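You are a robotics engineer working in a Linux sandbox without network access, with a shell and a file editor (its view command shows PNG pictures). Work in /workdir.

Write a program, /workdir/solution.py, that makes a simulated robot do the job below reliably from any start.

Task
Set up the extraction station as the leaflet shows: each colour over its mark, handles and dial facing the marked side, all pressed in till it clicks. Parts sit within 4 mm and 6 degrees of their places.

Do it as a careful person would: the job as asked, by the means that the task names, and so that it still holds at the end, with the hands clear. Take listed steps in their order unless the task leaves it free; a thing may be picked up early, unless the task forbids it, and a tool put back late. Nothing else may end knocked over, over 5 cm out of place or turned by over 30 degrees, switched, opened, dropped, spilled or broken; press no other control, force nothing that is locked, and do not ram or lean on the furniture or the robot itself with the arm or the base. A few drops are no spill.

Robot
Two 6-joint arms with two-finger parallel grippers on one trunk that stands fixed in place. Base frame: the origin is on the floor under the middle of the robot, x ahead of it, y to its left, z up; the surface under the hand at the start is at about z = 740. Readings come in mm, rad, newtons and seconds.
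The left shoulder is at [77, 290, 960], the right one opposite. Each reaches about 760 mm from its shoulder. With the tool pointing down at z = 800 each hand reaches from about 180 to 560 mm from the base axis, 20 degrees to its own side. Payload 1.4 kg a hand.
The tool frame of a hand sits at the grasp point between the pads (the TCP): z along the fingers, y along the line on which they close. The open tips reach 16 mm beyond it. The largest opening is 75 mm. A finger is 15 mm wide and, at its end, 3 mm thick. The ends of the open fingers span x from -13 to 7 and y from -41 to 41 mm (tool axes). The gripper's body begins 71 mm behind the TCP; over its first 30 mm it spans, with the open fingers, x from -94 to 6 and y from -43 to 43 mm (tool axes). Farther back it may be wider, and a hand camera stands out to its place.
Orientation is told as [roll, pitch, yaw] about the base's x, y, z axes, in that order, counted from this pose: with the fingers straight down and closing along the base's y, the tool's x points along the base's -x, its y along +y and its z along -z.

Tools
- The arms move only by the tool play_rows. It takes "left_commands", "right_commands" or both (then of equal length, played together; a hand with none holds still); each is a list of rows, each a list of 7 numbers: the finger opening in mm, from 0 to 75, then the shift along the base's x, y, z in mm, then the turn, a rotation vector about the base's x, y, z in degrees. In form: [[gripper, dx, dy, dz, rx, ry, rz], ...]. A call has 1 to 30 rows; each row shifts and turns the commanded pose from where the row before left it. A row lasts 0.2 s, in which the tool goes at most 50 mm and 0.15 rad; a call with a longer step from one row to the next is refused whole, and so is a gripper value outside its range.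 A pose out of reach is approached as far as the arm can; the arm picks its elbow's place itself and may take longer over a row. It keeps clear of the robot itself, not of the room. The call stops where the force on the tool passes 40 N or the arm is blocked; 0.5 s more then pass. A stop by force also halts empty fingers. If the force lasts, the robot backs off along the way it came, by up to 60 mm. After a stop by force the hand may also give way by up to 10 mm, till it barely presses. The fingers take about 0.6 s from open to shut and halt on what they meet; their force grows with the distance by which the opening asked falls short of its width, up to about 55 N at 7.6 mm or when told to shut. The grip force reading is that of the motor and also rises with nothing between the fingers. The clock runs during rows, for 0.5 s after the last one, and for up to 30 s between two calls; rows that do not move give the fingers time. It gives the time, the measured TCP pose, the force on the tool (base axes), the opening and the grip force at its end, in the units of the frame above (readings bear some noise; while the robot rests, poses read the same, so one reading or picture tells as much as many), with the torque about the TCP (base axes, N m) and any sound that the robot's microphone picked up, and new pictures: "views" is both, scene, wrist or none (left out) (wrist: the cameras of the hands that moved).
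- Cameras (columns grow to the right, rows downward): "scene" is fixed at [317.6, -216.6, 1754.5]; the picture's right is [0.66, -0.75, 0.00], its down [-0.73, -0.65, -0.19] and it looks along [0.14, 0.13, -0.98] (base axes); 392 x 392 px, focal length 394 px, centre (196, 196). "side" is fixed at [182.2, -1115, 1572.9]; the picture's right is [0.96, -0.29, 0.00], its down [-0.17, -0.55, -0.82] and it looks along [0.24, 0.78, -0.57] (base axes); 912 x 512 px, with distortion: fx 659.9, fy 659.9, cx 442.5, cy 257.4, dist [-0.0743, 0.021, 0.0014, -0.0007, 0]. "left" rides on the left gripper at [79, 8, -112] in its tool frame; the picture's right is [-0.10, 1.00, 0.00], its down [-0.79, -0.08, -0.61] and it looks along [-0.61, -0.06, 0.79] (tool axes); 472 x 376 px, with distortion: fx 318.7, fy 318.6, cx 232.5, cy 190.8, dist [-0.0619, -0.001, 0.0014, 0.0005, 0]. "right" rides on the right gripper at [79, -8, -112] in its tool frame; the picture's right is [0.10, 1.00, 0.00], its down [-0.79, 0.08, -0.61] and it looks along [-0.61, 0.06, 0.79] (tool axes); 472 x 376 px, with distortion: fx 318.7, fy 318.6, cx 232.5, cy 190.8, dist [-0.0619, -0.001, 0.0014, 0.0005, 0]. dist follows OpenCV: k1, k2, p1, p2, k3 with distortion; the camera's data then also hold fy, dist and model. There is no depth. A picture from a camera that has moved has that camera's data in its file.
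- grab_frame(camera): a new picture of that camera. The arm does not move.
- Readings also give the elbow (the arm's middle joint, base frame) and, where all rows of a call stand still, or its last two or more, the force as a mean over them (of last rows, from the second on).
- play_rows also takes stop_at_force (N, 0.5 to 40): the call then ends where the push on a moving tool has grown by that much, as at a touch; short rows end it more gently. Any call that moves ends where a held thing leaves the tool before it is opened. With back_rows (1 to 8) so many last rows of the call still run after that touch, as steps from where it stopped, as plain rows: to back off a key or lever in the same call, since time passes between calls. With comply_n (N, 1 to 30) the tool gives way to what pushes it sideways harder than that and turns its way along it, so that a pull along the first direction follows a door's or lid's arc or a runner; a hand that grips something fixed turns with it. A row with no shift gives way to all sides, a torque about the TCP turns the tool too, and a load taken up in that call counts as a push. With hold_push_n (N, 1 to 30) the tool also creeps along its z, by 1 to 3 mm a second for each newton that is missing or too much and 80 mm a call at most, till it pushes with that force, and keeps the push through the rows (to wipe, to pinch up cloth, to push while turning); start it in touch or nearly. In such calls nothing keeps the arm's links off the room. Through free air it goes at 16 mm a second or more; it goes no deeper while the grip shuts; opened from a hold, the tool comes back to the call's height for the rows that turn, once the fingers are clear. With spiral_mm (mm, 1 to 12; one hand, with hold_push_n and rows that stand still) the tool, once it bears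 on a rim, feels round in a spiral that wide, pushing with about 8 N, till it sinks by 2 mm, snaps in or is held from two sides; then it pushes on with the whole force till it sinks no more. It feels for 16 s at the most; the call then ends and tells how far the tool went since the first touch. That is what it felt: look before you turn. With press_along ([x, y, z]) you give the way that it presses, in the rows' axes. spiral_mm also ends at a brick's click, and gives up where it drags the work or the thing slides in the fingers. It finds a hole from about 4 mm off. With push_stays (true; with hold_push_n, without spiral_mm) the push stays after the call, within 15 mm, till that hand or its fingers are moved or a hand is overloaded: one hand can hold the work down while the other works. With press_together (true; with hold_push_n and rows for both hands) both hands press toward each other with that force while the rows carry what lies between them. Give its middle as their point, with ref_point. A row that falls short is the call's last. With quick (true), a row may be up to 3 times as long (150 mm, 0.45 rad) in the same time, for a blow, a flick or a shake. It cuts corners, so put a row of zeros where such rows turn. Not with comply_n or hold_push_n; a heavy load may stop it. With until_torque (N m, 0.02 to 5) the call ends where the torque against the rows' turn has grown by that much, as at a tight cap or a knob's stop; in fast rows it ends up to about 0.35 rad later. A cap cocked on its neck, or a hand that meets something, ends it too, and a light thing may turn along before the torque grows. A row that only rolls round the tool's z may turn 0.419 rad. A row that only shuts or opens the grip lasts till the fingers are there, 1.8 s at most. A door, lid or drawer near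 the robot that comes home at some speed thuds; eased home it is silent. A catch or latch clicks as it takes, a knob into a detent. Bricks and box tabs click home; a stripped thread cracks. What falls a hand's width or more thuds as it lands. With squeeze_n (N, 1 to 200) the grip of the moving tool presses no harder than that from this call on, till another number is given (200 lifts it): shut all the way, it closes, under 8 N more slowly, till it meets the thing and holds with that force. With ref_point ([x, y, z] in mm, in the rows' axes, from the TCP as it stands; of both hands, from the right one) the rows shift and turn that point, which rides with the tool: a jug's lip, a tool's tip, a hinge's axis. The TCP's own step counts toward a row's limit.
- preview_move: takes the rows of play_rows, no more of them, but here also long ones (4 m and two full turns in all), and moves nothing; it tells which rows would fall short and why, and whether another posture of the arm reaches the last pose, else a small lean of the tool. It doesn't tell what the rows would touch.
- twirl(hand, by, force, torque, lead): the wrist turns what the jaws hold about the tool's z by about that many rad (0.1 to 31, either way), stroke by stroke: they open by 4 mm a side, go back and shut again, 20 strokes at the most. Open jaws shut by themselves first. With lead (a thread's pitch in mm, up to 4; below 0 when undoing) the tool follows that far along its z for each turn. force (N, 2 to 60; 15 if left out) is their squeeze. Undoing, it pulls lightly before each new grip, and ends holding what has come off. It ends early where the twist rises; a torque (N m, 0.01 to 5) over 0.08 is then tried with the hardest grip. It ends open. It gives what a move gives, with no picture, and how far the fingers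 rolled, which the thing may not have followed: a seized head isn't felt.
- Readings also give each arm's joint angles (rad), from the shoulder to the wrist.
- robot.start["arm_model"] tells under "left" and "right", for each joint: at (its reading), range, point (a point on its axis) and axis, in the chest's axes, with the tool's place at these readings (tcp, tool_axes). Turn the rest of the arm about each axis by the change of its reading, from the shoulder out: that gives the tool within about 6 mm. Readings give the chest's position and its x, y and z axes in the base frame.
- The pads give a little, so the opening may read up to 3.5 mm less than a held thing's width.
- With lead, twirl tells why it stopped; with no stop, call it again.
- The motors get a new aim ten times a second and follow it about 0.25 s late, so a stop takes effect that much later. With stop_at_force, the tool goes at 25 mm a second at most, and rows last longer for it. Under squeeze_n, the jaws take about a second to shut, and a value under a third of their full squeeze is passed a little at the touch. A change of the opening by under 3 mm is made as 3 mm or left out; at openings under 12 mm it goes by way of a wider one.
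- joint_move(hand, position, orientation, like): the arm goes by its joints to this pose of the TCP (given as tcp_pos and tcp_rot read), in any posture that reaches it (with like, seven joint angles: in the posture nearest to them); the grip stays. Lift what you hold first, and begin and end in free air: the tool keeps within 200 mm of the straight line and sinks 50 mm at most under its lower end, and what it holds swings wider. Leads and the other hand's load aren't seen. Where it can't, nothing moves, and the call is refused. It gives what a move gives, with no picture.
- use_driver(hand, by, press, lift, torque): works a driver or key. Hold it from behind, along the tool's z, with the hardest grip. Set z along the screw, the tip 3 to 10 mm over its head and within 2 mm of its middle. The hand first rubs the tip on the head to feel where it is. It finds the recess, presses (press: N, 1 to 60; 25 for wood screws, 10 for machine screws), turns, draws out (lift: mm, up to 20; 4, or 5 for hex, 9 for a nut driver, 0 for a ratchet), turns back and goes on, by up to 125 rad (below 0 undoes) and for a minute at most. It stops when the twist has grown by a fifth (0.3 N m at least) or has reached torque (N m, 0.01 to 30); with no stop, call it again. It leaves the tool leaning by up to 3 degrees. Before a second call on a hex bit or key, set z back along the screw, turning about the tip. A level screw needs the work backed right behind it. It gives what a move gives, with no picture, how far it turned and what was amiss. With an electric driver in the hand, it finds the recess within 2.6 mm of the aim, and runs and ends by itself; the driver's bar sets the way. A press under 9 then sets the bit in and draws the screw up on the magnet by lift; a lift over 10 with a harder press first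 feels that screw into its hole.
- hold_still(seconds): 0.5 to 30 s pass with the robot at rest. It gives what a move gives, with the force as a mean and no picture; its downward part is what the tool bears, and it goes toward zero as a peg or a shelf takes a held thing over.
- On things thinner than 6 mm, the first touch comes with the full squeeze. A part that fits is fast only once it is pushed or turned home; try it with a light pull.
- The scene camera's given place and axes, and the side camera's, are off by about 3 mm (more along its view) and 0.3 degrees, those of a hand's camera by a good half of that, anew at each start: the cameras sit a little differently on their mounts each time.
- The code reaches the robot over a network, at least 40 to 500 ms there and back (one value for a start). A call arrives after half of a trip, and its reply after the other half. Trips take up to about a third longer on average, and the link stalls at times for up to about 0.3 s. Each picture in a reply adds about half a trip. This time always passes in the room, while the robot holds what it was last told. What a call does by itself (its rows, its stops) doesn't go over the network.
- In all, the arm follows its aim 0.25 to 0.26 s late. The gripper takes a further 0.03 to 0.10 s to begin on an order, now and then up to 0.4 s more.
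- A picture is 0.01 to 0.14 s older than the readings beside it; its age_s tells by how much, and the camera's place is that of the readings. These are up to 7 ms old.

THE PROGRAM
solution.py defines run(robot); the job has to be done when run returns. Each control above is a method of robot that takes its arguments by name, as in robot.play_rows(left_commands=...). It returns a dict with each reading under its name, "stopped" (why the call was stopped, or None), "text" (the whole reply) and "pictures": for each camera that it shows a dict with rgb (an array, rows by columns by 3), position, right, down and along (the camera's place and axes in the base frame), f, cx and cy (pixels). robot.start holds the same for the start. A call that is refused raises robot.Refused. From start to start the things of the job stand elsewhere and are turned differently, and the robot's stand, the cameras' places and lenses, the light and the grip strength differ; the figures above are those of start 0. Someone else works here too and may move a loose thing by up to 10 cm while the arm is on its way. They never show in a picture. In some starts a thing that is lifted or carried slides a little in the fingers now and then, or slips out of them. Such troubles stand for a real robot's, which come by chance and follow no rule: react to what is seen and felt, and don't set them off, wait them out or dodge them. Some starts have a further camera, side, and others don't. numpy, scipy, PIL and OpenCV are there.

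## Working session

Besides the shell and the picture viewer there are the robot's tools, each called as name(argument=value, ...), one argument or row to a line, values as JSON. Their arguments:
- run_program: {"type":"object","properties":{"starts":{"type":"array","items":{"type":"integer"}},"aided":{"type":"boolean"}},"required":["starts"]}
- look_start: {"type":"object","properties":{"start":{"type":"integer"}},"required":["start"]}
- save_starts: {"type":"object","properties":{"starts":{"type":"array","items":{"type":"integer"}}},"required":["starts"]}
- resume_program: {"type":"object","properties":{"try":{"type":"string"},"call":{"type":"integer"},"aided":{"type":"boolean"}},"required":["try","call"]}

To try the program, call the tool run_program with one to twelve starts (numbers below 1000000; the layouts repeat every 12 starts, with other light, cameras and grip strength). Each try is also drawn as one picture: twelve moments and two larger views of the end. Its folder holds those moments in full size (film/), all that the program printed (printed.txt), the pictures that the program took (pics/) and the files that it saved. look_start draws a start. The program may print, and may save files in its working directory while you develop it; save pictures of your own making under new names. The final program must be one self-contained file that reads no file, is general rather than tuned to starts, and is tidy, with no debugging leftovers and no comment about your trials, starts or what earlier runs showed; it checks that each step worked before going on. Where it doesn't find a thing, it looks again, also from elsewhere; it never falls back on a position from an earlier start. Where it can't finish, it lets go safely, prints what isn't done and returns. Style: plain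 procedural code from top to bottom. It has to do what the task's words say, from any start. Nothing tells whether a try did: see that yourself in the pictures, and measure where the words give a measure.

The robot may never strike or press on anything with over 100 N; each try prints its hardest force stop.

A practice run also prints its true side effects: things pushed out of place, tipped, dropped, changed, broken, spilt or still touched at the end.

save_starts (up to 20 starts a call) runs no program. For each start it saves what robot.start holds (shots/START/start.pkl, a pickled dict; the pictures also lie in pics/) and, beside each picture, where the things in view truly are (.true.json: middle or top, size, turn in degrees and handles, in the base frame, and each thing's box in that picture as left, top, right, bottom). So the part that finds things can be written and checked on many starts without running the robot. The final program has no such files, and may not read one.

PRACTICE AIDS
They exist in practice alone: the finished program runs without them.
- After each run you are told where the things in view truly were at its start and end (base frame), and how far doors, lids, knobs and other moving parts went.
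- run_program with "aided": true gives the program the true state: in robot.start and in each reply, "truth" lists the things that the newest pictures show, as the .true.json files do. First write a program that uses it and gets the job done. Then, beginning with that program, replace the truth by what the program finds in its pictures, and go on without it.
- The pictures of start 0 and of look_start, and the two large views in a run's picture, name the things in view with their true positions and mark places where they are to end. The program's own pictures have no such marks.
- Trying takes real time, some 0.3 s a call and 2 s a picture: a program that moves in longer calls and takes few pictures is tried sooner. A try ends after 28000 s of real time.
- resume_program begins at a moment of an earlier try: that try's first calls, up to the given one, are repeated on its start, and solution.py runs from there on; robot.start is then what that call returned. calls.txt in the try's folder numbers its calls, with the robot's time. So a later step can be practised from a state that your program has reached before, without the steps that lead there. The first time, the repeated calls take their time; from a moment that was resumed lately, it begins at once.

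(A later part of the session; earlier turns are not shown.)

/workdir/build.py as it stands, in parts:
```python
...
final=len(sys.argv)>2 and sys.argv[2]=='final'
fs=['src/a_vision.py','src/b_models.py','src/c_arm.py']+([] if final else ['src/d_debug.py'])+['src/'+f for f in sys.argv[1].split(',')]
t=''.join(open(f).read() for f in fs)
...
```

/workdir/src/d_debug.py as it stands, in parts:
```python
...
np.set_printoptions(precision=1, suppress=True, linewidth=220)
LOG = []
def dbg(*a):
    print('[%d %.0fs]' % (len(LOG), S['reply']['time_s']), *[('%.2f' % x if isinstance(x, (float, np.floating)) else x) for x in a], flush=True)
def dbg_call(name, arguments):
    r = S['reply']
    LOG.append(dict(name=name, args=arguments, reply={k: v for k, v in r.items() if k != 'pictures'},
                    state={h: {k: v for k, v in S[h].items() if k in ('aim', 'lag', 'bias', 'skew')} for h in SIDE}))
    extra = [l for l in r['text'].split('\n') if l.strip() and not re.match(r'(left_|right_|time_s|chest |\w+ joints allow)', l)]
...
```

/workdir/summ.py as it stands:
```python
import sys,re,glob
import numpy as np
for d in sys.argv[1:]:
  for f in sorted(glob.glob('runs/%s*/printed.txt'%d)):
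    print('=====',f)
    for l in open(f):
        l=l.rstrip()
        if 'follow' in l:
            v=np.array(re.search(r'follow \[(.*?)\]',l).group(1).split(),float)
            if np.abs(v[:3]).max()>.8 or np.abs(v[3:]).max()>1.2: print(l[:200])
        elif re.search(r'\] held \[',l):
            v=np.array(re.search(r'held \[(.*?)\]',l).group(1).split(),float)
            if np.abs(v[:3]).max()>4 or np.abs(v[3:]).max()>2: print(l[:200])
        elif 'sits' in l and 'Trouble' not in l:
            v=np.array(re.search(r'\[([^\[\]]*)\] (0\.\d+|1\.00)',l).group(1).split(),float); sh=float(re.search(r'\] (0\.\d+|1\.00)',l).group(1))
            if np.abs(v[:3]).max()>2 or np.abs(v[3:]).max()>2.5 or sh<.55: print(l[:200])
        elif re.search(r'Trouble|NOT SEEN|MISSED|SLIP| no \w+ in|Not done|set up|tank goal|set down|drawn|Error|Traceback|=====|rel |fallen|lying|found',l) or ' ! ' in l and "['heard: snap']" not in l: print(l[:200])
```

```bash
cd /workdir && python3 - <<'E'
def sub(f,a,b):
    t=open(f).read(); assert t.count(a)==1,(f,a,t.count(a))
    open(f,'w').write(t.replace(a,b))
sub('src/d_debug.py',"""else x) for x in a], flush=True)""","""else x) for x in a], flush=True, file=DBG)""")
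sub('src/d_debug.py',"LOG = []\n","""LOG = []
DBG = open('dbg.txt', 'w')
import builtins
def print(*a, **k):
    builtins.print(*a, **k)
    if 'file' not in k: builtins.print(*a, file=DBG, flush=True)
""")
sub('summ.py',"glob.glob('runs/%s*/printed.txt'%d)","glob.glob('runs/%s*/dbg.txt'%d) or glob.glob('runs/%s*/printed.txt'%d)")
E
awk '/yellow_stopcock calls/{f=1} f{print} /does not go home/{exit}' runs/022_start18/printed.txt | grep -v "settle\|hover off" | cut -c1-170 | head -50
```

```text
[149 293s] ===== yellow_stopcock calls so far 204
[150 298s]   see #55 stand [498.7  83.  746.2] rpy [  -0.9    1.6 -100.6] 0.93 307
[150 298s] approach stand pitch 30.00 off [-1.  -6.5  2.2  1.8  0.9 -0.4]
[151 299s]   see #56 stand [499.1  77.8 746.1] rpy [  -0.    -0.1 -100.9] 0.94 317
[151 299s] approach stand pitch 30.00 off [-1.7 -4.5  0.9 -0.1  0.1 -0.5]
[153 302s]   at grasp [ 3.4 -2.1  2.2]
[154 303s] grip red stopcock 13.10 [([423.0, 56.0, 776.0], -98.0, 0)]
[154 303s]   see #57 stand [499.   78.  745.9] rpy [  -0.1   -0.1 -101.2] 0.88 206
[154 303s]   see #57 ('stopcock', 0) [426.   47.8 764.3] rpy [   0.3   -0.2 -100.7] 0.88 25
[154 303s]   held [-0.  -3.6 -2.1 -0.7  0.5 -0. ] middle 0.01 0.93
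[156 308s]   see #58 ('stopcock', 0) [423.1 -42.1 902.5] rpy [   0.1    0.2 -161.9] 0.86 22
[156 308s]    follow [ 0.1  0.2 -0.1  0.2 -0.2 -0.5] 13.10 [([422.0, -28.0, 913.0], -158.0, 2)]
[156 308s]   see #58 top [ 396.7 -121.   828.7] rpy [   1.9    0.6 -161. ] 0.81 190
[157 311s]   see #59 ('stopcock', 0) [ 438.9 -101.5  883.4] rpy [   0.3   -0.  -160.4] 0.90 25
[157 311s]    follow [-0.1  0.1 -0.1  0.   0.1  0.4] 13.10 [([438.0, -87.0, 893.0], -157.0, 0)]
[157 311s]   see #59 top [ 397.6 -118.2  828.1] rpy [   0.1    0.1 -160.8] 0.92 253
[158 313s]   see #60 ('stopcock', 0) [ 442.5 -100.9  871.5] rpy [  -0.    -0.6 -160.6] 0.91 26
[158 313s]    follow [ 0.2  0.1 -0.   0.1 -0.3  0.1] 13.10 [([442.0, -86.0, 882.0], -158.0, 0)]
[158 313s]   see #60 top [ 397.4 -117.9  827.9] rpy [  -0.1   -0.  -160.7] 0.89 217
[162 320s]   entry [ 2.6 -1.   7.6 -0.2 -0.5  0.1] [([445.0, -88.0, 874.0], -158.0, 1)]
[162 320s]   MISSED red stopcock
[164 322s]   see #61 ('stopcock', 0) [ 441.  -102.3  878.4] rpy [  -0.2    0.2 -161.2] 0.91 23
[164 322s]    follow [-0.1  0.3 -0.1  0.2  0.3 -0.4] 13.10 [([440.0, -87.0, 887.0], -158.0, 1)]
[164 322s]   see #61 top [ 397.5 -118.6  829. ] rpy [   0.1   -0.  -160.8] 0.90 238
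[168 329s]   entry [ 3.1  1.2  5.6 -0.2 -0.1 -0.3] [([443.0, -89.0, 874.0], -158.0, 1)]
[168 329s]   MISSED red stopcock
[170 331s]   see #62 ('stopcock', 0) [ 444.9 -100.6  883.3] rpy [  -0.2   -0.  -160.9] 0.90 25
[170 331s]    follow [-0.1 -0.1 -0.1 -0.4  0.2  0.2] 13.10 [([443.0, -86.0, 891.0], -158.0, 1)]
[170 331s]   see #62 top [ 398.4 -117.5  828.7] rpy [  -0.     0.1 -160.7] 0.92 252
[171 333s]   see #63 ('stopcock', 0) [444.6 -98.  870.2] rpy [  -0.4   -0.4 -160.9] 0.84 24
[171 333s]    follow [ 0.1 -0.1  0.1  0.  -0.1 -0. ] 13.10 [([444.0, -84.0, 880.0], -158.0, 1)]
[171 333s]   see #63 top [ 397.6 -117.7  828.2] rpy [  -0.1   -0.1 -160.8] 0.88 206
[172 335s]   see #64 ('stopcock', 0) [ 444.4 -104.2  878.7] rpy [   0.8    0.6 -160.4] 0.90 25
[172 335s]    follow [-0.2  0.1  0.1  0.2  0.3  0.5] 13.10 [([443.0, -90.0, 888.0], -158.0, 1)]
[172 335s]   see #64 top [ 397.9 -117.7  828. ] rpy [   0.     0.  -160.8] 0.91 248
[176 342s]   entry [ 0.9 -0.4  6.3 -0.2  0.   0.1] [([443.0, -89.0, 874.0], -158.0, 0)]
[176 342s]   MISSED red stopcock
[178 344s]   see #65 ('stopcock', 0) [ 442.6 -101.4  874. ] rpy [  -0.7   -0.4 -160.9] 0.93 27
[178 344s]    follow [ 0.1 -0.2 -0.1 -0.4 -0.2 -0.5] 13.10 [([441.0, -87.0, 883.0], -158.0, 1)]
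[178 344s]   see #65 top [ 398.5 -117.9  828.9] rpy [   0.1   -0.  -160.9] 0.90 224
[182 351s]   entry [ 0.9 -1.2  6.8 -0.6 -0.7  0.1] [([443.0, -87.0, 874.0], -158.0, 1)]
[182 351s]   MISSED red stopcock
[184 353s]   see #66 ('stopcock', 0) [ 444.9 -101.8  886.2] rpy [   0.9    0.5 -160.7] 0.89 25
[184 353s]    follow [-0.1  0.1  0.1  0.4  0.1  0. ] 13.10 [([444.0, -88.0, 896.0], -158.0, 1)]
[184 353s]   see #66 top [ 398.1 -117.4  828.1] rpy [  -0.1    0.  -160.8] 0.91 247
[185 355s]   see #67 ('stopcock', 0) [442.3 -99.8 872.5] rpy [   0.1   -0.1 -160.7] 0.83 24
[185 355s]    follow [ 0.1  0.1 -0.1  0.  -0.2  0.1] 13.10 [([441.0, -85.0, 882.0], -158.0, 1)]
[185 355s]   see #67 top [ 397.9 -118.1  828.2] rpy [  -0.    -0.  -160.8] 0.90 218
[189 361s]   entry [ 0.8 -2.2  8.1 -0.9 -0.7  0.3] [([442.0, -91.0, 874.0], -158.0, 1)]
[189 361s]   MISSED red stopcock
```

```bash
cd /workdir && ls && wc -l src/*.py && cat src/e_steps.py
```

```text
an1.py
an10.py
an11.py
an2.py
an3.py
an4.py
an5.py
an6.py
an7.py
an8.py
an9.py
build.py
cal1.py
cal2.py
cal3.py
cal4.py
crop.py
dev.py
fin.py
geo.py
hdr.py
kin.py
lay.py
lib.py
mont.py
pics
raw.py
runs
shots
show.py
solution.py
src
src_v1
src_v2
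start0
summ.py
t1.py
t2.py
t_search.py
tank_obs.pkl
top.py
tr.py
v
vis.py
  315 src/a_vision.py
  141 src/b_models.py
  204 src/c_arm.py
   50 src/d_debug.py
  590 src/e_steps.py
  105 src/old_e_steps.py
  182 src/old_x_main.py
   50 src/x_lid.py
  182 src/x_main.py
   24 src/x_probe.py
   33 src/x_test1.py
 1876 total


# ---------------------------------------------------------------- finding things

# For the rack and the top: the height at which it sits in the tank and how deep it goes in, where
# and from where it is gripped, its width there, its weight, and the room that the fingers take up.
BODIES = dict(rack=dict(seat=6.0, depth=86, point=(0, 0, 70), yaw=90, width=59, weight=2, cover=((-40, -8, 80), (40, 30, 150))),
              top=dict(seat=80.0, depth=12, point=(0, 0, 38), yaw=180, width=26, weight=3, cover=((-24, -20, 30), (10, 20, 110))))
LOOKOUTS = dict(right=[((330, -250, 960), 12, 0), ((450, -330, 940), 15, 0), ((420, -150, 940), 15, 0),
                       ((300, -330, 960), -12, 0), ((300, -130, 960), -12, 0)],
                left=[((340, 120, 960), 8, -10), ((430, 130, 950), 15, -10), ((330, 110, 980), 20, -65),
                      ((320, 200, 960), -10, 0), ((400, 60, 985), 20, -45)])
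PARKED = dict(right=tool((300, -380, 960), 0, 0), left=tool((310, 190, 975), 15, -30))
CRUISE = BENCH + 190


def label(thing):
    if isinstance(thing, str):
        return thing
    return thing['kind'] if thing['kind'] == 'gauge' else '%s %s' % (COLOURS[thing['colour']], thing['kind'])


def model_of(name):
    """The thing's model and spots as far as it has been built up or emptied."""
    if name == 'stand':
        return stand_model(S['parts']), stand_spots(S['parts'])
    pieces = [(part_model(p), seat_of(p)) for p in S['parts'] if p['at'] == name]
    if name == 'tank':
        spots = ring_spots(-42, 16) + [(113, 0, 48, YELLOW, 1), (-98, 0, 32, YELLOW, .5)]
        if 'rack' in S['done']:
            pieces.append((obstacle(rack_model), BODIES['rack']['seat'] * Z))
        if 'top' in S['done']:
            pieces.append((model_of('top')[0], BODIES['top']['seat'] * Z))
        return joined((tank_model, 0 * Z), *pieces), spots
    if S['right']['load'] == name:
        pieces.append((lambda eye: (np.zeros((0, 11)), [BODIES[name]['cover']]), 0 * Z))
    model, z = (rack_model, 42) if name == 'rack' else (top_model, 37)
    return joined((model, 0 * Z), *pieces), ring_spots(0, z)


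def spot(view, name, guess=None, wide=True):
    """The thing's pose in this picture, or None."""
    model, spots = model_of(name)

    def candidates():
        if guess is not None:
            yield guess
            yield aligned(view, spots, guess)
            yield from search(view, spots, guess[:3, 3], 50, guess[2, 3], 4)
        if wide:
            yield from search(view, spots, (480, -100), 400, BENCH if guess is None else guess[2, 3], 10)

    for T0 in candidates():
        T, share, met = fit(view, model, T0)
        if .3 < share < .9:
            T, share, met = fit(view, model, T)
        expected = guess is not None and norm(twist(guess, T) * [1, 1, 1, 150, 150, 150]) < 20
        if share > .6 and met > (35 if expected else 70) and T[2, 2] > .975:
            dbg_fit(view, name, T, share, met)  #DBG
            return T
    dbg('  no', name, 'in #%d' % view['id'])  #DBG
    return None


def enter(name, T):
    """Puts a thing on the map, with all that sits in one place with it."""
    levels = dict(tank=0.0, **{body: BODIES[body]['seat'] for body in BODIES if body in S['done']})
    S['map'][name] = T
    if name in levels:
        S['map'].update({other: raised(T, level - levels[name]) for other, level in levels.items()})


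def centred(part, held):
    """The part's pose in the hand, with its gripped place midway between the fingers."""
    return frame(-apply(held, part['grip'] * Z)[1] * Y) @ held


def follow(view, part):
    """Keeps track of how the part lies between the fingers, in which it may have slid or swung."""
    tilt = .7 if part['kind'] == 'tube' else 2
    pivot = apply(inv(part['held']), 0 * Z)

    def refit(slide, swing):
        R = turn(np.radians(swing) * X)
        T0 = view['H'] @ centred(part, part['held']) @ frame(pivot - R @ pivot + slide * Z, R)
        return fit(view, part_model(part), T0, (.15, .5, 3, tilt, tilt / 2, 3), (6, 4, 2, 2), pivot)

    T, share, met = refit(0, 0)
    if met < .8 * part['met']:
        other = max((refit(slide, swing) for slide in (4, 0, -4, -8, -12) for swing in (-8, 0, 8)), key=lambda f: f[2])
        T, share, met = other if other[2] > 1.15 * met else (T, share, met)
    dbg_fit(view, (part['kind'], part['colour']), T, share, met)  #DBG
    dbg('   follow', six(twist(np.eye(4), inv(view['H'] @ part['held']) @ T)), width('left'), tn(part))  #DBG
    if share > .4:
        part.update(held=inv(view['H']) @ T, met=met)


def look(hand, name):
    """Looks from where the hand is and enters the thing in the map; gives the view if it was seen."""
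    view, part = snap(hand), S[hand]['load']
    if isinstance(part, dict):
        follow(view, part)
        view = covered(view, [apply(view['H'] @ part['held'], part_corners(part))])
    T = spot(view, name, S['map'].get(name))
    if T is None:
        return None
    if name == 'tank' and 'top' in S['done']:
        port, share, met = fit(view, port_model, T, (2, 2, .3, .1, .1, .1), (4, 3, 2, 2))
        dbg_fit(view, 'port', port, share, met)  #DBG
        T = port if share > .6 else T
    enter(name, levelled(hand, view['H'], T))
    return dict(view, found=T)


def locate(hand, name):
    """Finds the thing from where the hand is, else from one lookout after the other."""
    view = look(hand, name)
    for p, pitch, yaw in LOOKOUTS[hand]:
        if view is None:
            travel(hand, tool(p, pitch, yaw), 960)
            view = look(hand, name)
    if view is None:
        raise Trouble('the %s is nowhere to be seen' % name)
    return view


def read_colours(view):
    """Gives the parts in the stand their colours; tells whether the picture left no doubt."""
    hues, sure = spot_maps(view), True
    for kind in ('tube', 'stopcock', 'cartridge'):
        row, seen = [p for p in S['parts'] if p['kind'] == kind], []
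        for part in row:
            centre = apply(view['found'], part['place'] + part['band'] * Z)
            front = centre + part['r'] * unit((view['T'][:3, 3] - centre) * [1, 1, 0])
            u, v = project(view, front + np.outer(np.linspace(-2, 3, 6), Z)).T
            seen.append([map_coordinates(hues[colour], [v, u], order=1).mean() for colour in range(3)])
        ranked = sorted((np.array(seen)[range(3), order].sum(), order) for order in permutations(range(3)))
        dbg(kind, ranked[-2:])  #DBG
        sure &= ranked[-1][0] - ranked[-2][0] > .7
        for part, colour in zip(row, ranked[-1][1]):
            part['colour'] = colour
    return sure


def survey():
    for hand in SIDE:
        jump(hand, tool(*LOOKOUTS[hand][0]))
    for p, pitch, yaw in LOOKOUTS['left']:
        travel('left', tool(p, pitch, yaw))
        S['parts'] = full_stock()
        view = look('left', 'stand')
        if view is not None and read_colours(view):
            break
    else:
        S['parts'] = []
        raise Trouble('the parts in the stand cannot be made out')
    for name in ('rack', 'tank', 'top'):
        locate('right', name)


def watch():
    """Puts the left hand where it sees the whole tank from its marked side, and looks."""
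    tank = S['map']['tank']
    yaw = np.clip(heading(tank) % -360 + 85, -85, -40)
    if not S['left']['load']:
        S['left']['opening'] = 75
    travel('left', tool(apply(flat((*tank[:2, 3], BENCH + 235), yaw), -210 * X), 34, yaw), 960)
    return locate('left', 'tank')


# ---------------------------------------------------------------- taking hold and letting go

def before_top(T):
    """T, moved out over the tank's marked side if it is where the cartridges stand in the way."""
    x, y, _ = apply(inv(S['map']['tank']), T[:3, 3])
    return frame(S['map']['tank'][:3, 1] * (-70 - y)) @ T if abs(x) < 150 and -70 < y < 60 else T


def travel(hand, T, height=0.0, pace=35):
    """Goes to T, up first and down last, no lower on the way than the lower end or this height."""
    here = pose(hand)
    top = max(height, min(here[2, 3], T[2, 3]))
    ends = [within_reach(hand, raised(end, top - end[2, 3])) if end[2, 3] < top else end for end in (here, T)]
    if hand == 'left' and 'top' in S['done'] and norm(twist(here, T)[:2]) > 30:
        ends[1:1] = [before_top(end) for end in ends]
    stops = [here, *ends, T]
    move(hand, *[(b, pace) for a, b in zip(stops, stops[1:]) if norm(twist(a, b) * [1, 1, 1, 99, 99, 99]) > .01])


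def grasp_pose(hand, point, yaw, pitches, stops):
    """How to hold the hand, in a thing's frame, to take it at point and bring it to all these poses."""
    for pitch in pitches:
        G = tool(point, pitch, yaw)
        if all(solve(hand, T @ G)[2] for T in stops):
            return G
    return None


def approach(hand, name, choose, opening, clear, back=0, within=12):
    """Brings the open fingers to the grasp that choose gives, looking anew till the thing is where it was thought."""
    height = CRUISE if hand == 'left' else 900
    for _ in range(6):
        G = choose(S['map'][name])
        if G is None:
            raise Trouble('the %s is out of reach' % name)
        hover = frame(Z * clear + back * unit(G[:3, 0] * [1, 1, 0])) @ G
        S[hand]['opening'] = opening
        travel(hand, S['map'][name] @ hover, height)
        locate(hand, name)
        off = twist(pose(hand), S['map'][name] @ hover)
        dbg('approach', name, 'pitch', np.degrees(np.arccos(-G[2, 2])), 'off', six(off))  #DBG
        if norm(off * [1, 1, .5, 100, 100, 100]) < within:
            goal = S['map'][name] @ G
            settle(hand, raised(goal, clear - 18), 3, 2)
            move(hand, (goal, 8))
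            dbg('  at grasp', twist(pose(hand), goal)[:3])  #DBG
            return G
        height = 0 if norm(off[:3]) < 25 else 900
    raise Trouble('the hand does not get over the %s' % name)


def take_hold(hand, thing, size):
    """Shuts the fingers; if they meet something of the right width, that is the hand's load from now on."""
    opening = S[hand]['opening']
    grip(hand, 0)
    dbg('grip', label(thing), width(hand), tn(thing))  #DBG
    if not size - 4.5 < width(hand) < size + 3:
        let_go(hand, opening, 55)
        raise Trouble('the fingers missed the %s' % label(thing))
    S[hand]['load'] = thing


def let_go(hand, opening, lift):
    """Takes all force off the hand, opens it and draws it straight up."""
    here = pose(hand)
    S[hand].update(lag=S[hand]['lag'] / 2, load=None)
    play(hand, bearing(hand, here, 0 * Z))
    grip(hand, opening)
    move(hand, (raised(here, min(lift, 25)), 8), (raised(here, lift), 20))


# ---------------------------------------------------------------- tank, rack and top

WORKPLACES = [flat((405, y, BENCH), -158) for y in (-90, -75, -105, -60, -120)]
FOOTPRINTS = dict(tank=((-108, -42), (125, 42)), rack=((-77, -34), (77, 34)), top=((-85, -43), (85, 43)), stand=((-66, -88), (66, 88)))


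def room(name, T):
    """The gap between the thing, if it stood at T, and the nearest other thing."""
    low, high = FOOTPRINTS[name]
    points = apply(T, [(x, y, 0) for x in np.linspace(low[0], high[0], 16) for y in np.linspace(low[1], high[1], 5)])
    gaps = []
    for other in set(FOOTPRINTS) - {name, *S['done']}:
        local = apply(inv(S['map'][other]), points)[:, :2]
        gaps.append(norm(local - np.clip(local, *FOOTPRINTS[other]), axis=1).min())
    return min(gaps)


def tank_is_handy():
    offsets = [twist(S['map']['tank'], place) for place in WORKPLACES]
    return any(norm(off[:2]) < 35 and abs(off[5]) < .2 for off in offsets)


def place_tank():
    """Carries the tank by its end wall to where both hands reach it; gives the left hand's view of it there."""
    for _ in range(4):
        if tank_is_handy():
            view = watch()
            if tank_is_handy():
                return view
        travel('left', PARKED['left'], 960)
        goal = max(WORKPLACES, key=lambda T: min(room('tank', T), 30))

        def lift(T):
            return 30 if min(room('tank', twisted(T, k * twist(T, goal))) for k in np.linspace(0, 1, 12)) > 15 else 105

        approach('right', 'tank', lambda T: grasp_pose('right', (81, 0, 80), 90, range(10, 60, 5), [T, raised(T, max(lift(T), 45))]), 30, 45, 50, 12)
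        take_hold('right', 'tank', 6)
        here, tank = pose('right'), S['map']['tank']
        S['right']['held'] = inv(here) @ tank
        end, height = raised(goal, tank[2, 3] - BENCH) @ inv(tank) @ here, lift(tank)
        dbg('tank goal', goal[:2, 3], 'lift', height)  #DBG
        play('right', bearing('right', here, (8 if 'rack' in S['done'] else 6) * Z, apply(S['right']['held'], (8, 0, 40))) + path('right', [
            (raised(here, 20), 8), (raised(here, height), 15), (raised(end, height), 20)]))
        set_down(end)
        travel('right', PARKED['right'] if 'rack' in S['done'] else tool(*LOOKOUTS['right'][0]), 900)
    raise Trouble('the tank does not come within reach of both hands')


def set_down(end):
    """The right hand stands its load on the bench, which it reaches at the pose end."""
    name = S['right']['load']
    move('right', (raised(end, 20), 10), (end, 5))
    play('right', bearing('right', pose('right'), -2 * Z))
    T = pose('right') @ S['right']['held']
    enter(name, flat(T[:3, 3], heading(T)))
    let_go('right', 30 if name == 'tank' else 75, 60)
    dbg('set down', name, tn(name))  #DBG


def put_down():
    """Frees the right hand: its load goes to a clear place on the bench."""
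    name, held = S['right']['load'], S['right']['held']
    level, T = S['map'][name][2, 3], pose('right') @ held
    if name == 'tank':
        places = [flat((*T[:2, 3], level), heading(T))] + [raised(place, level - BENCH) for place in WORKPLACES]
    else:
        level = min(level, BENCH + 5)
        places = [flat((x, y, level), -95) for x, y in ((440, -370), (480, -330), (340, -370), (470, -260))]
    end = max(places, key=lambda place: min(room(name, place), 30)) @ inv(held)
    travel('right', raised(end, 110), pose('right')[2, 3], 20)
    set_down(end)


def body_grasp(name, T):
    spec = BODIES[name]
    over = raised(S['map']['tank'], spec['seat'] + spec['depth'] + 25)
    return grasp_pose('right', spec['point'], spec['yaw'], range(0, 35, 10) if name == 'rack' else (0, 10), [T, raised(T, 110), over])


def draw_near():
    """Hooks the open fingers behind the top's bar and slides it to where the hand can take it from above."""
    G = approach('right', 'top', lambda T: grasp_pose('right', (0, 22, 36), 90, range(10, 65, 5), [T, raised(T, 40)]), 75, 40, 20)
    goal = flat((485, -335, S['map']['top'][2, 3]), -110)
    S['right'].update(force=np.array([-2, 0, -1.5]), lever=16 * Z)
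    move('right', (goal @ G, 10))
    dbg('drawn', tn('top'), six(twist(pose('right'), goal @ G)))  #DBG
    S['right']['force'] = 0 * Z
    move('right', (frame((8, 0, 10)) @ goal @ G, 8), (frame((8, 0, 50)) @ goal @ G, 15), (frame((-60, 0, 110)) @ goal @ G, 25))
    S['map']['top'] = goal
    locate('right', 'top')


def take_body(name):
    """Lifts the rack or the top."""
    spec = BODIES[name]
    for _ in range(3):
        if name == 'top' and body_grasp(name, frame(15 * X) @ S['map'][name]) is None:
            draw_near()
    G = approach('right', name, lambda T: body_grasp(name, T), min(spec['width'] + 24, 75), 45)
    take_hold('right', name, spec['width'])
    here = pose('right')
    S['right'].update(force=spec['weight'] * Z, lever=apply(inv(G), 20 * Z), held=inv(G))
    move('right', (raised(here, 20), 8), (raised(here, 110 if here[2, 3] < CRUISE - 90 else 50), 20))


def seen_in_tank(name, height):
    """The body's pose in the tank's frame, as the left hand sees the two together."""
    view = look('left', 'tank') or watch()
    if not tank_is_handy():
        raise Trouble('the tank has been moved')
    T = spot(view, name, view['found'] @ frame(height * Z), False)
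    if T is None:
        raise Trouble('the %s cannot be made out at the tank' % name)
    dbg('rel', (inv(view['found']) @ T)[:3, 3], rpy(inv(view['found']) @ T), tn(name), tn('tank'))  #DBG
    return inv(view['found']) @ T


def is_seated(name, seen):
    """The camera looks down across the tank, so an error of distance shows as lower and farther back."""
    off = twist(frame(BODIES[name]['seat'] * Z), seen)
    return abs(off[2] + .6 * off[1]) < 4 and norm(off[:2]) < 6 and norm(off[3:]) < .06


def wiggle(hand, T, radius):
    """Circles about T, so that what rests on a rim finds its way in."""
    move(hand, *[(frame(radius * min(k / 8, 1) * turn(k * np.pi / 4 * Z) @ X) @ T, 7) for k in range(1, 17)], (T, 7))


def lower_body(name):
    """The right hand lowers the rack or the top into the tank, guided by the left hand's camera."""
    spec, arm = BODIES[name], S['right']
    tank, gap = S['map']['tank'], spec['depth'] + 18
    over = raised(tank, spec['seat'] + gap + 15) @ inv(arm['held'])
    travel('right', over, over[2, 3], 25)
    for shift in (1.2, 3, -.8, 4.5, 1.2, -2.5):
        seat = frame((0, shift, spec['seat']))
        for _ in range(4):
            view = snap('right')
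            T, share, met = fit(view, model_of(name)[0], view['H'] @ arm['held'], (6, 6, 6, 5, 5, 5), pivot=spec['point'])
            dbg_fit(view, name, T, share, met)  #DBG
            if share > .6:
                dbg('held', six(twist(arm['held'], inv(view['H']) @ T)))  #DBG
                arm['held'] = inv(view['H']) @ T
            settle('right', raised(tank @ seat @ inv(arm['held']), gap), tries=2)
            seen = seen_in_tank(name, spec['seat'] + gap)
            tank = levelled('right', pose('right'), pose('right') @ arm['held'] @ inv(seen))
            gap = spec['depth'] + 8
            if norm(twist(raised(seat, gap), seen) * [1, 1, .2, 60, 60, 80]) < 2.5:
                break
        end = tank @ seat @ inv(arm['held'])
        hover, entry = raised(end, gap), raised(end, max(spec['depth'] - 16, 0))
        move('right', (run_up('right', hover), 25), (hover, 7), (entry, 6))
        dbg('entry', six(twist(entry, pose('right'))), tn(name))  #DBG
        if name == 'top' or pose('right')[2, 3] > entry[2, 3] + 6:
            arm['force'] = -Z
            wiggle('right', entry, 6)
        if pose('right')[2, 3] < entry[2, 3] + 8:
            move('right', (end, 7))
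            play('right', bearing('right', pose('right'), -5 * Z))
            dbg('down', six(twist(end, pose('right'))))  #DBG
            if is_seated(name, seen_in_tank(name, spec['seat'] + pose('right')[2, 3] - end[2, 3])):
                return
        arm['force'] = spec['weight'] * Z
        move('right', (raised(pose('right'), hover[2, 3] + 5 - pose('right')[2, 3]), 8))
    raise Trouble('the %s does not go into the tank' % name)


def fit_body(name):
    view = place_tank()
    T = spot(view, name, raised(view['found'], BODIES[name]['seat']), False)
    if T is None or not is_seated(name, inv(view['found']) @ T):
        take_body(name)
        lower_body(name)
        S['map'][name] = pose('right') @ S['right']['held']
        let_go('right', min(BODIES[name]['width'] + 24, 75), 80)
        travel('right', PARKED['right'])
        if not is_seated(name, seen_in_tank(name, BODIES[name]['seat'])):
            raise Trouble('the %s sits askew' % name)
    S['done'].append(name)
    enter('tank', S['map']['tank'])


# ---------------------------------------------------------------- tubes, stopcocks, cartridges and gauge

def place_in(part, host):
    return frame(part['place'] if host == 'stand' else seat_of(part))


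def seated_hand(part, host):
    return S['map'][host] @ place_in(part, host) @ inv(part['held'])


def part_grasp(part, stand):
    home, seat = stand @ frame(part['place']), S['map'][part['host']] @ frame(seat_of(part))
    stops = [home, raised(home, 100 - part['foot']), seat, raised(seat, max(CRUISE - part['grip'] - seat[2, 3], 45))]
    G = grasp_pose('left', part['grip'] * Z, 90, range(15, 50, 5), stops)
    return None if G is None else frame(part['place']) @ G


def take_part(part):
    """Draws the part out of the stand and notes how it lies in the hand."""
    G = approach('left', 'stand', lambda T: part_grasp(part, T), 2 * part['r'] + 22, 45, 0, 6)
    take_hold('left', part, 2 * part['r'])
    view = snap('left')
    stand = spot(view, 'stand', S['map']['stand'], False)
    T0 = (view['H'] @ inv(G) if stand is None else stand) @ frame(part['place'])
    T0 = view['H'] @ centred(part, inv(view['H']) @ T0)
    spread = (1.5 if part['kind'] == 'tube' else .15, .6, .7, .7, 3, 5)
    T, share, met = fit(view, part_model(part), T0, spread, (6, 4, 2, 2), part['grip'] * Z)
    dbg_fit(view, (part['kind'], part['colour']), T, share, met)  #DBG
    part.update(held=inv(view['H']) @ (T if share > .5 else T0), met=met, at='hand')
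    middle = apply(part['held'], part['grip'] * Z)[1]
    dbg('  held', six(twist(frame(-part['place']) @ G, inv(part['held']))), 'middle', middle, S['left']['middle'])  #DBG
    S['left']['middle'] += .7 * middle
    part['held'] = frame(-.7 * middle * Y) @ part['held']
    here = pose('left')
    move('left', (raised(here, 30 - part['foot']), 6), (raised(here, 100 - part['foot']), 20))


def press(part, goal, clicks):
    """Pushes harder step by step; tells whether the part has gone home."""
    for force in (5, 10, 13, 16, 19, 22, 26) if clicks else (3, 6):
        short = pose('left')[2, 3] - goal[2, 3]
        if S['snapped'] or short < -7 or force > 16 and short > 3:
            break
        play('left', bearing('left', raised(goal, min(short, 3)), -force * Z, apply(part['held'], part['grip'] * Z)))
        dbg('  push', force, six(twist(goal, pose('left'))), tn(part), tn('tank') if part['kind'] == 'gauge' else '', S['reply']['left_ft_force'])  #DBG
    return S['snapped'] if clicks else abs(pose('left')[2, 3] - goal[2, 3]) < 4


def insert(part, host):
    """Sets the part that the left hand holds into its place at the station, or back into the stand."""
    gap = (26 - part['foot'] if host == 'stand' else part['depth']) + 7
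    over = seated_hand(part, host)
    over = raised(over, max(CRUISE - over[2, 3], 15))
    travel('left', before_top(over), CRUISE, 30)
    locate('left', host)
    if host == 'rack' and not tank_is_handy():
        raise Trouble('the tank has been moved')
    travel('left', raised(seated_hand(part, host), gap + (22 if part['kind'] == 'gauge' else 8)), pose('left')[2, 3], 20)
    for shift in (0 * Y, 0 * Y, 1.5 * Y, -1.5 * Y, 1.5 * X, -1.5 * X, 3 * Y, -3 * Y):
        for _ in range(4):
            locate('left', host)
            hover = raised(seated_hand(part, host), gap)
            off = twist(pose('left'), hover)
            dbg('  hover off', six(off))  #DBG
            if norm(off[:2]) > 20:
                raise Trouble('the %s has been moved' % host)
            if norm(off * [1, 1, .4, 50, 50, 30]) < 4:
                break
            settle('left', hover, tries=1)
        goal = frame(S['map'][host][:3, :3] @ shift) @ seated_hand(part, host)
        entry, S['snapped'] = raised(goal, gap - 15), False
        settle('left', raised(goal, gap - 4), 1)
        move('left', (entry, 5))
        dbg('  entry', six(twist(entry, pose('left'))), tn(part))  #DBG
        entered = pose('left')[2, 3] < entry[2, 3] + part['proud']
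        if not entered: dbg('  MISSED', label(part))  #DBG
        if entered and gap > 15:
            move('left', (goal, 6))
        if entered and press(part, goal, host in ('top', 'tank')):
            part['at'] = host
            let_go('left', part['leave'], 45)
            return
        play('left', bearing('left', pose('left'), 0 * Z))
        move('left', (raised(hover, 5), 6))
    raise Trouble('the %s does not go home' % label(part))


def sits(view, part, host):
    """Whether a view in which the host was found shows the part in its place there."""
    T0 = view['found'] @ place_in(part, host)
    T, share, met = fit(view, part_model(part), T0, (1, 1, 4, 1, 1, 8), (6, 4, 2, 2))
    off = twist(T0, T)
    dbg_fit(view, (part['kind'], part['colour']), T, share, met)  #DBG
    dbg('  sits', label(part), six(off), share, tn(part), tn(host))  #DBG
    return share > .35 and norm(off[:3]) < 4 and norm(off[3:]) < np.radians(6)


def fit_part(part):
    if part['host'] == 'rack' and not tank_is_handy():
        place_tank()
    if part['at'] == 'hand' and not S['left']['load']:
        raise Trouble('it is lost')
    if part['at'] == 'stand':
        take_part(part)
    if part['at'] == 'hand':
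        insert(part, part['host'])
    if not sits(locate('left', part['host']), part, part['host']):
        dbg('  NOT SEEN SITTING')  #DBG


# ---------------------------------------------------------------- the job

def back_off():
    """Draws the hands straight up and puts back what they hold."""
    for hand in SIDE:
        here = pose(hand)
        if S[hand]['load'] != 'tank' and here[2, 3] < CRUISE + 25:
            S[hand]['force'] = np.maximum(S[hand]['force'], 0) * Z
            move(hand, (raised(here, max(CRUISE - here[2, 3], 30)), 10))
    if S['right']['load']:
        put_down()
    travel('right', PARKED['right'], 900)
    if S['left']['load']:
        insert(S['left']['load'], 'stand')


def carry_out(step, *arguments):
    """Tries a step up to four times; tells whether it worked."""
    for _ in range(4):
        try:
            step(*arguments)
            return True
        except Trouble as trouble:
            print('Trouble%s: %s.' % (''.join(' with the ' + label(thing) for thing in arguments), trouble))
        try:
            back_off()
        except Trouble as trouble:
            print('Trouble in backing off: %s.' % trouble)
    return False


def withdraw():
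    """Lets go of what the left hand may still hold, low over a clear place, and parks both hands."""
    part = S['left']['load']
    if part:
        travel('left', flat((290, 60, BENCH + 4), -120) @ inv(part['held']), CRUISE, 20)
        let_go('left', 60, 90)
    for hand in SIDE:
        travel(hand, PARKED[hand], 960 if hand == 'left' else 900)


def run(robot):
    wake(robot)
    if 'mark' not in S or not S['parts']: S.update(map={}, parts=[], done=[])  #DBG
    S.update(map={}, parts=[], done=[])  #FINAL
    if not S['parts'] and not carry_out(survey):
        print('Not done: nothing is set up.')
        return
    steps = []
    for kind in ('rack', 'tube', 'top', 'stopcock', 'cartridge', 'gauge'):
        steps += [kind] if kind in BODIES else sorted((p for p in S['parts'] if p['kind'] == kind), key=lambda p: -p['colour'])
    while steps and dbg_skip(steps[0]): steps.pop(0)  #DBG
    while steps and carry_out(fit_body if isinstance(steps[0], str) else fit_part, steps[0]):
        dbg_mark(label(steps[0]).replace(' ', '_'))  #DBG
        steps.pop(0)
    carry_out(withdraw)
    print('Not done: %s.' % ', '.join(map(label, steps)) if steps else 'The station is set up.')
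```

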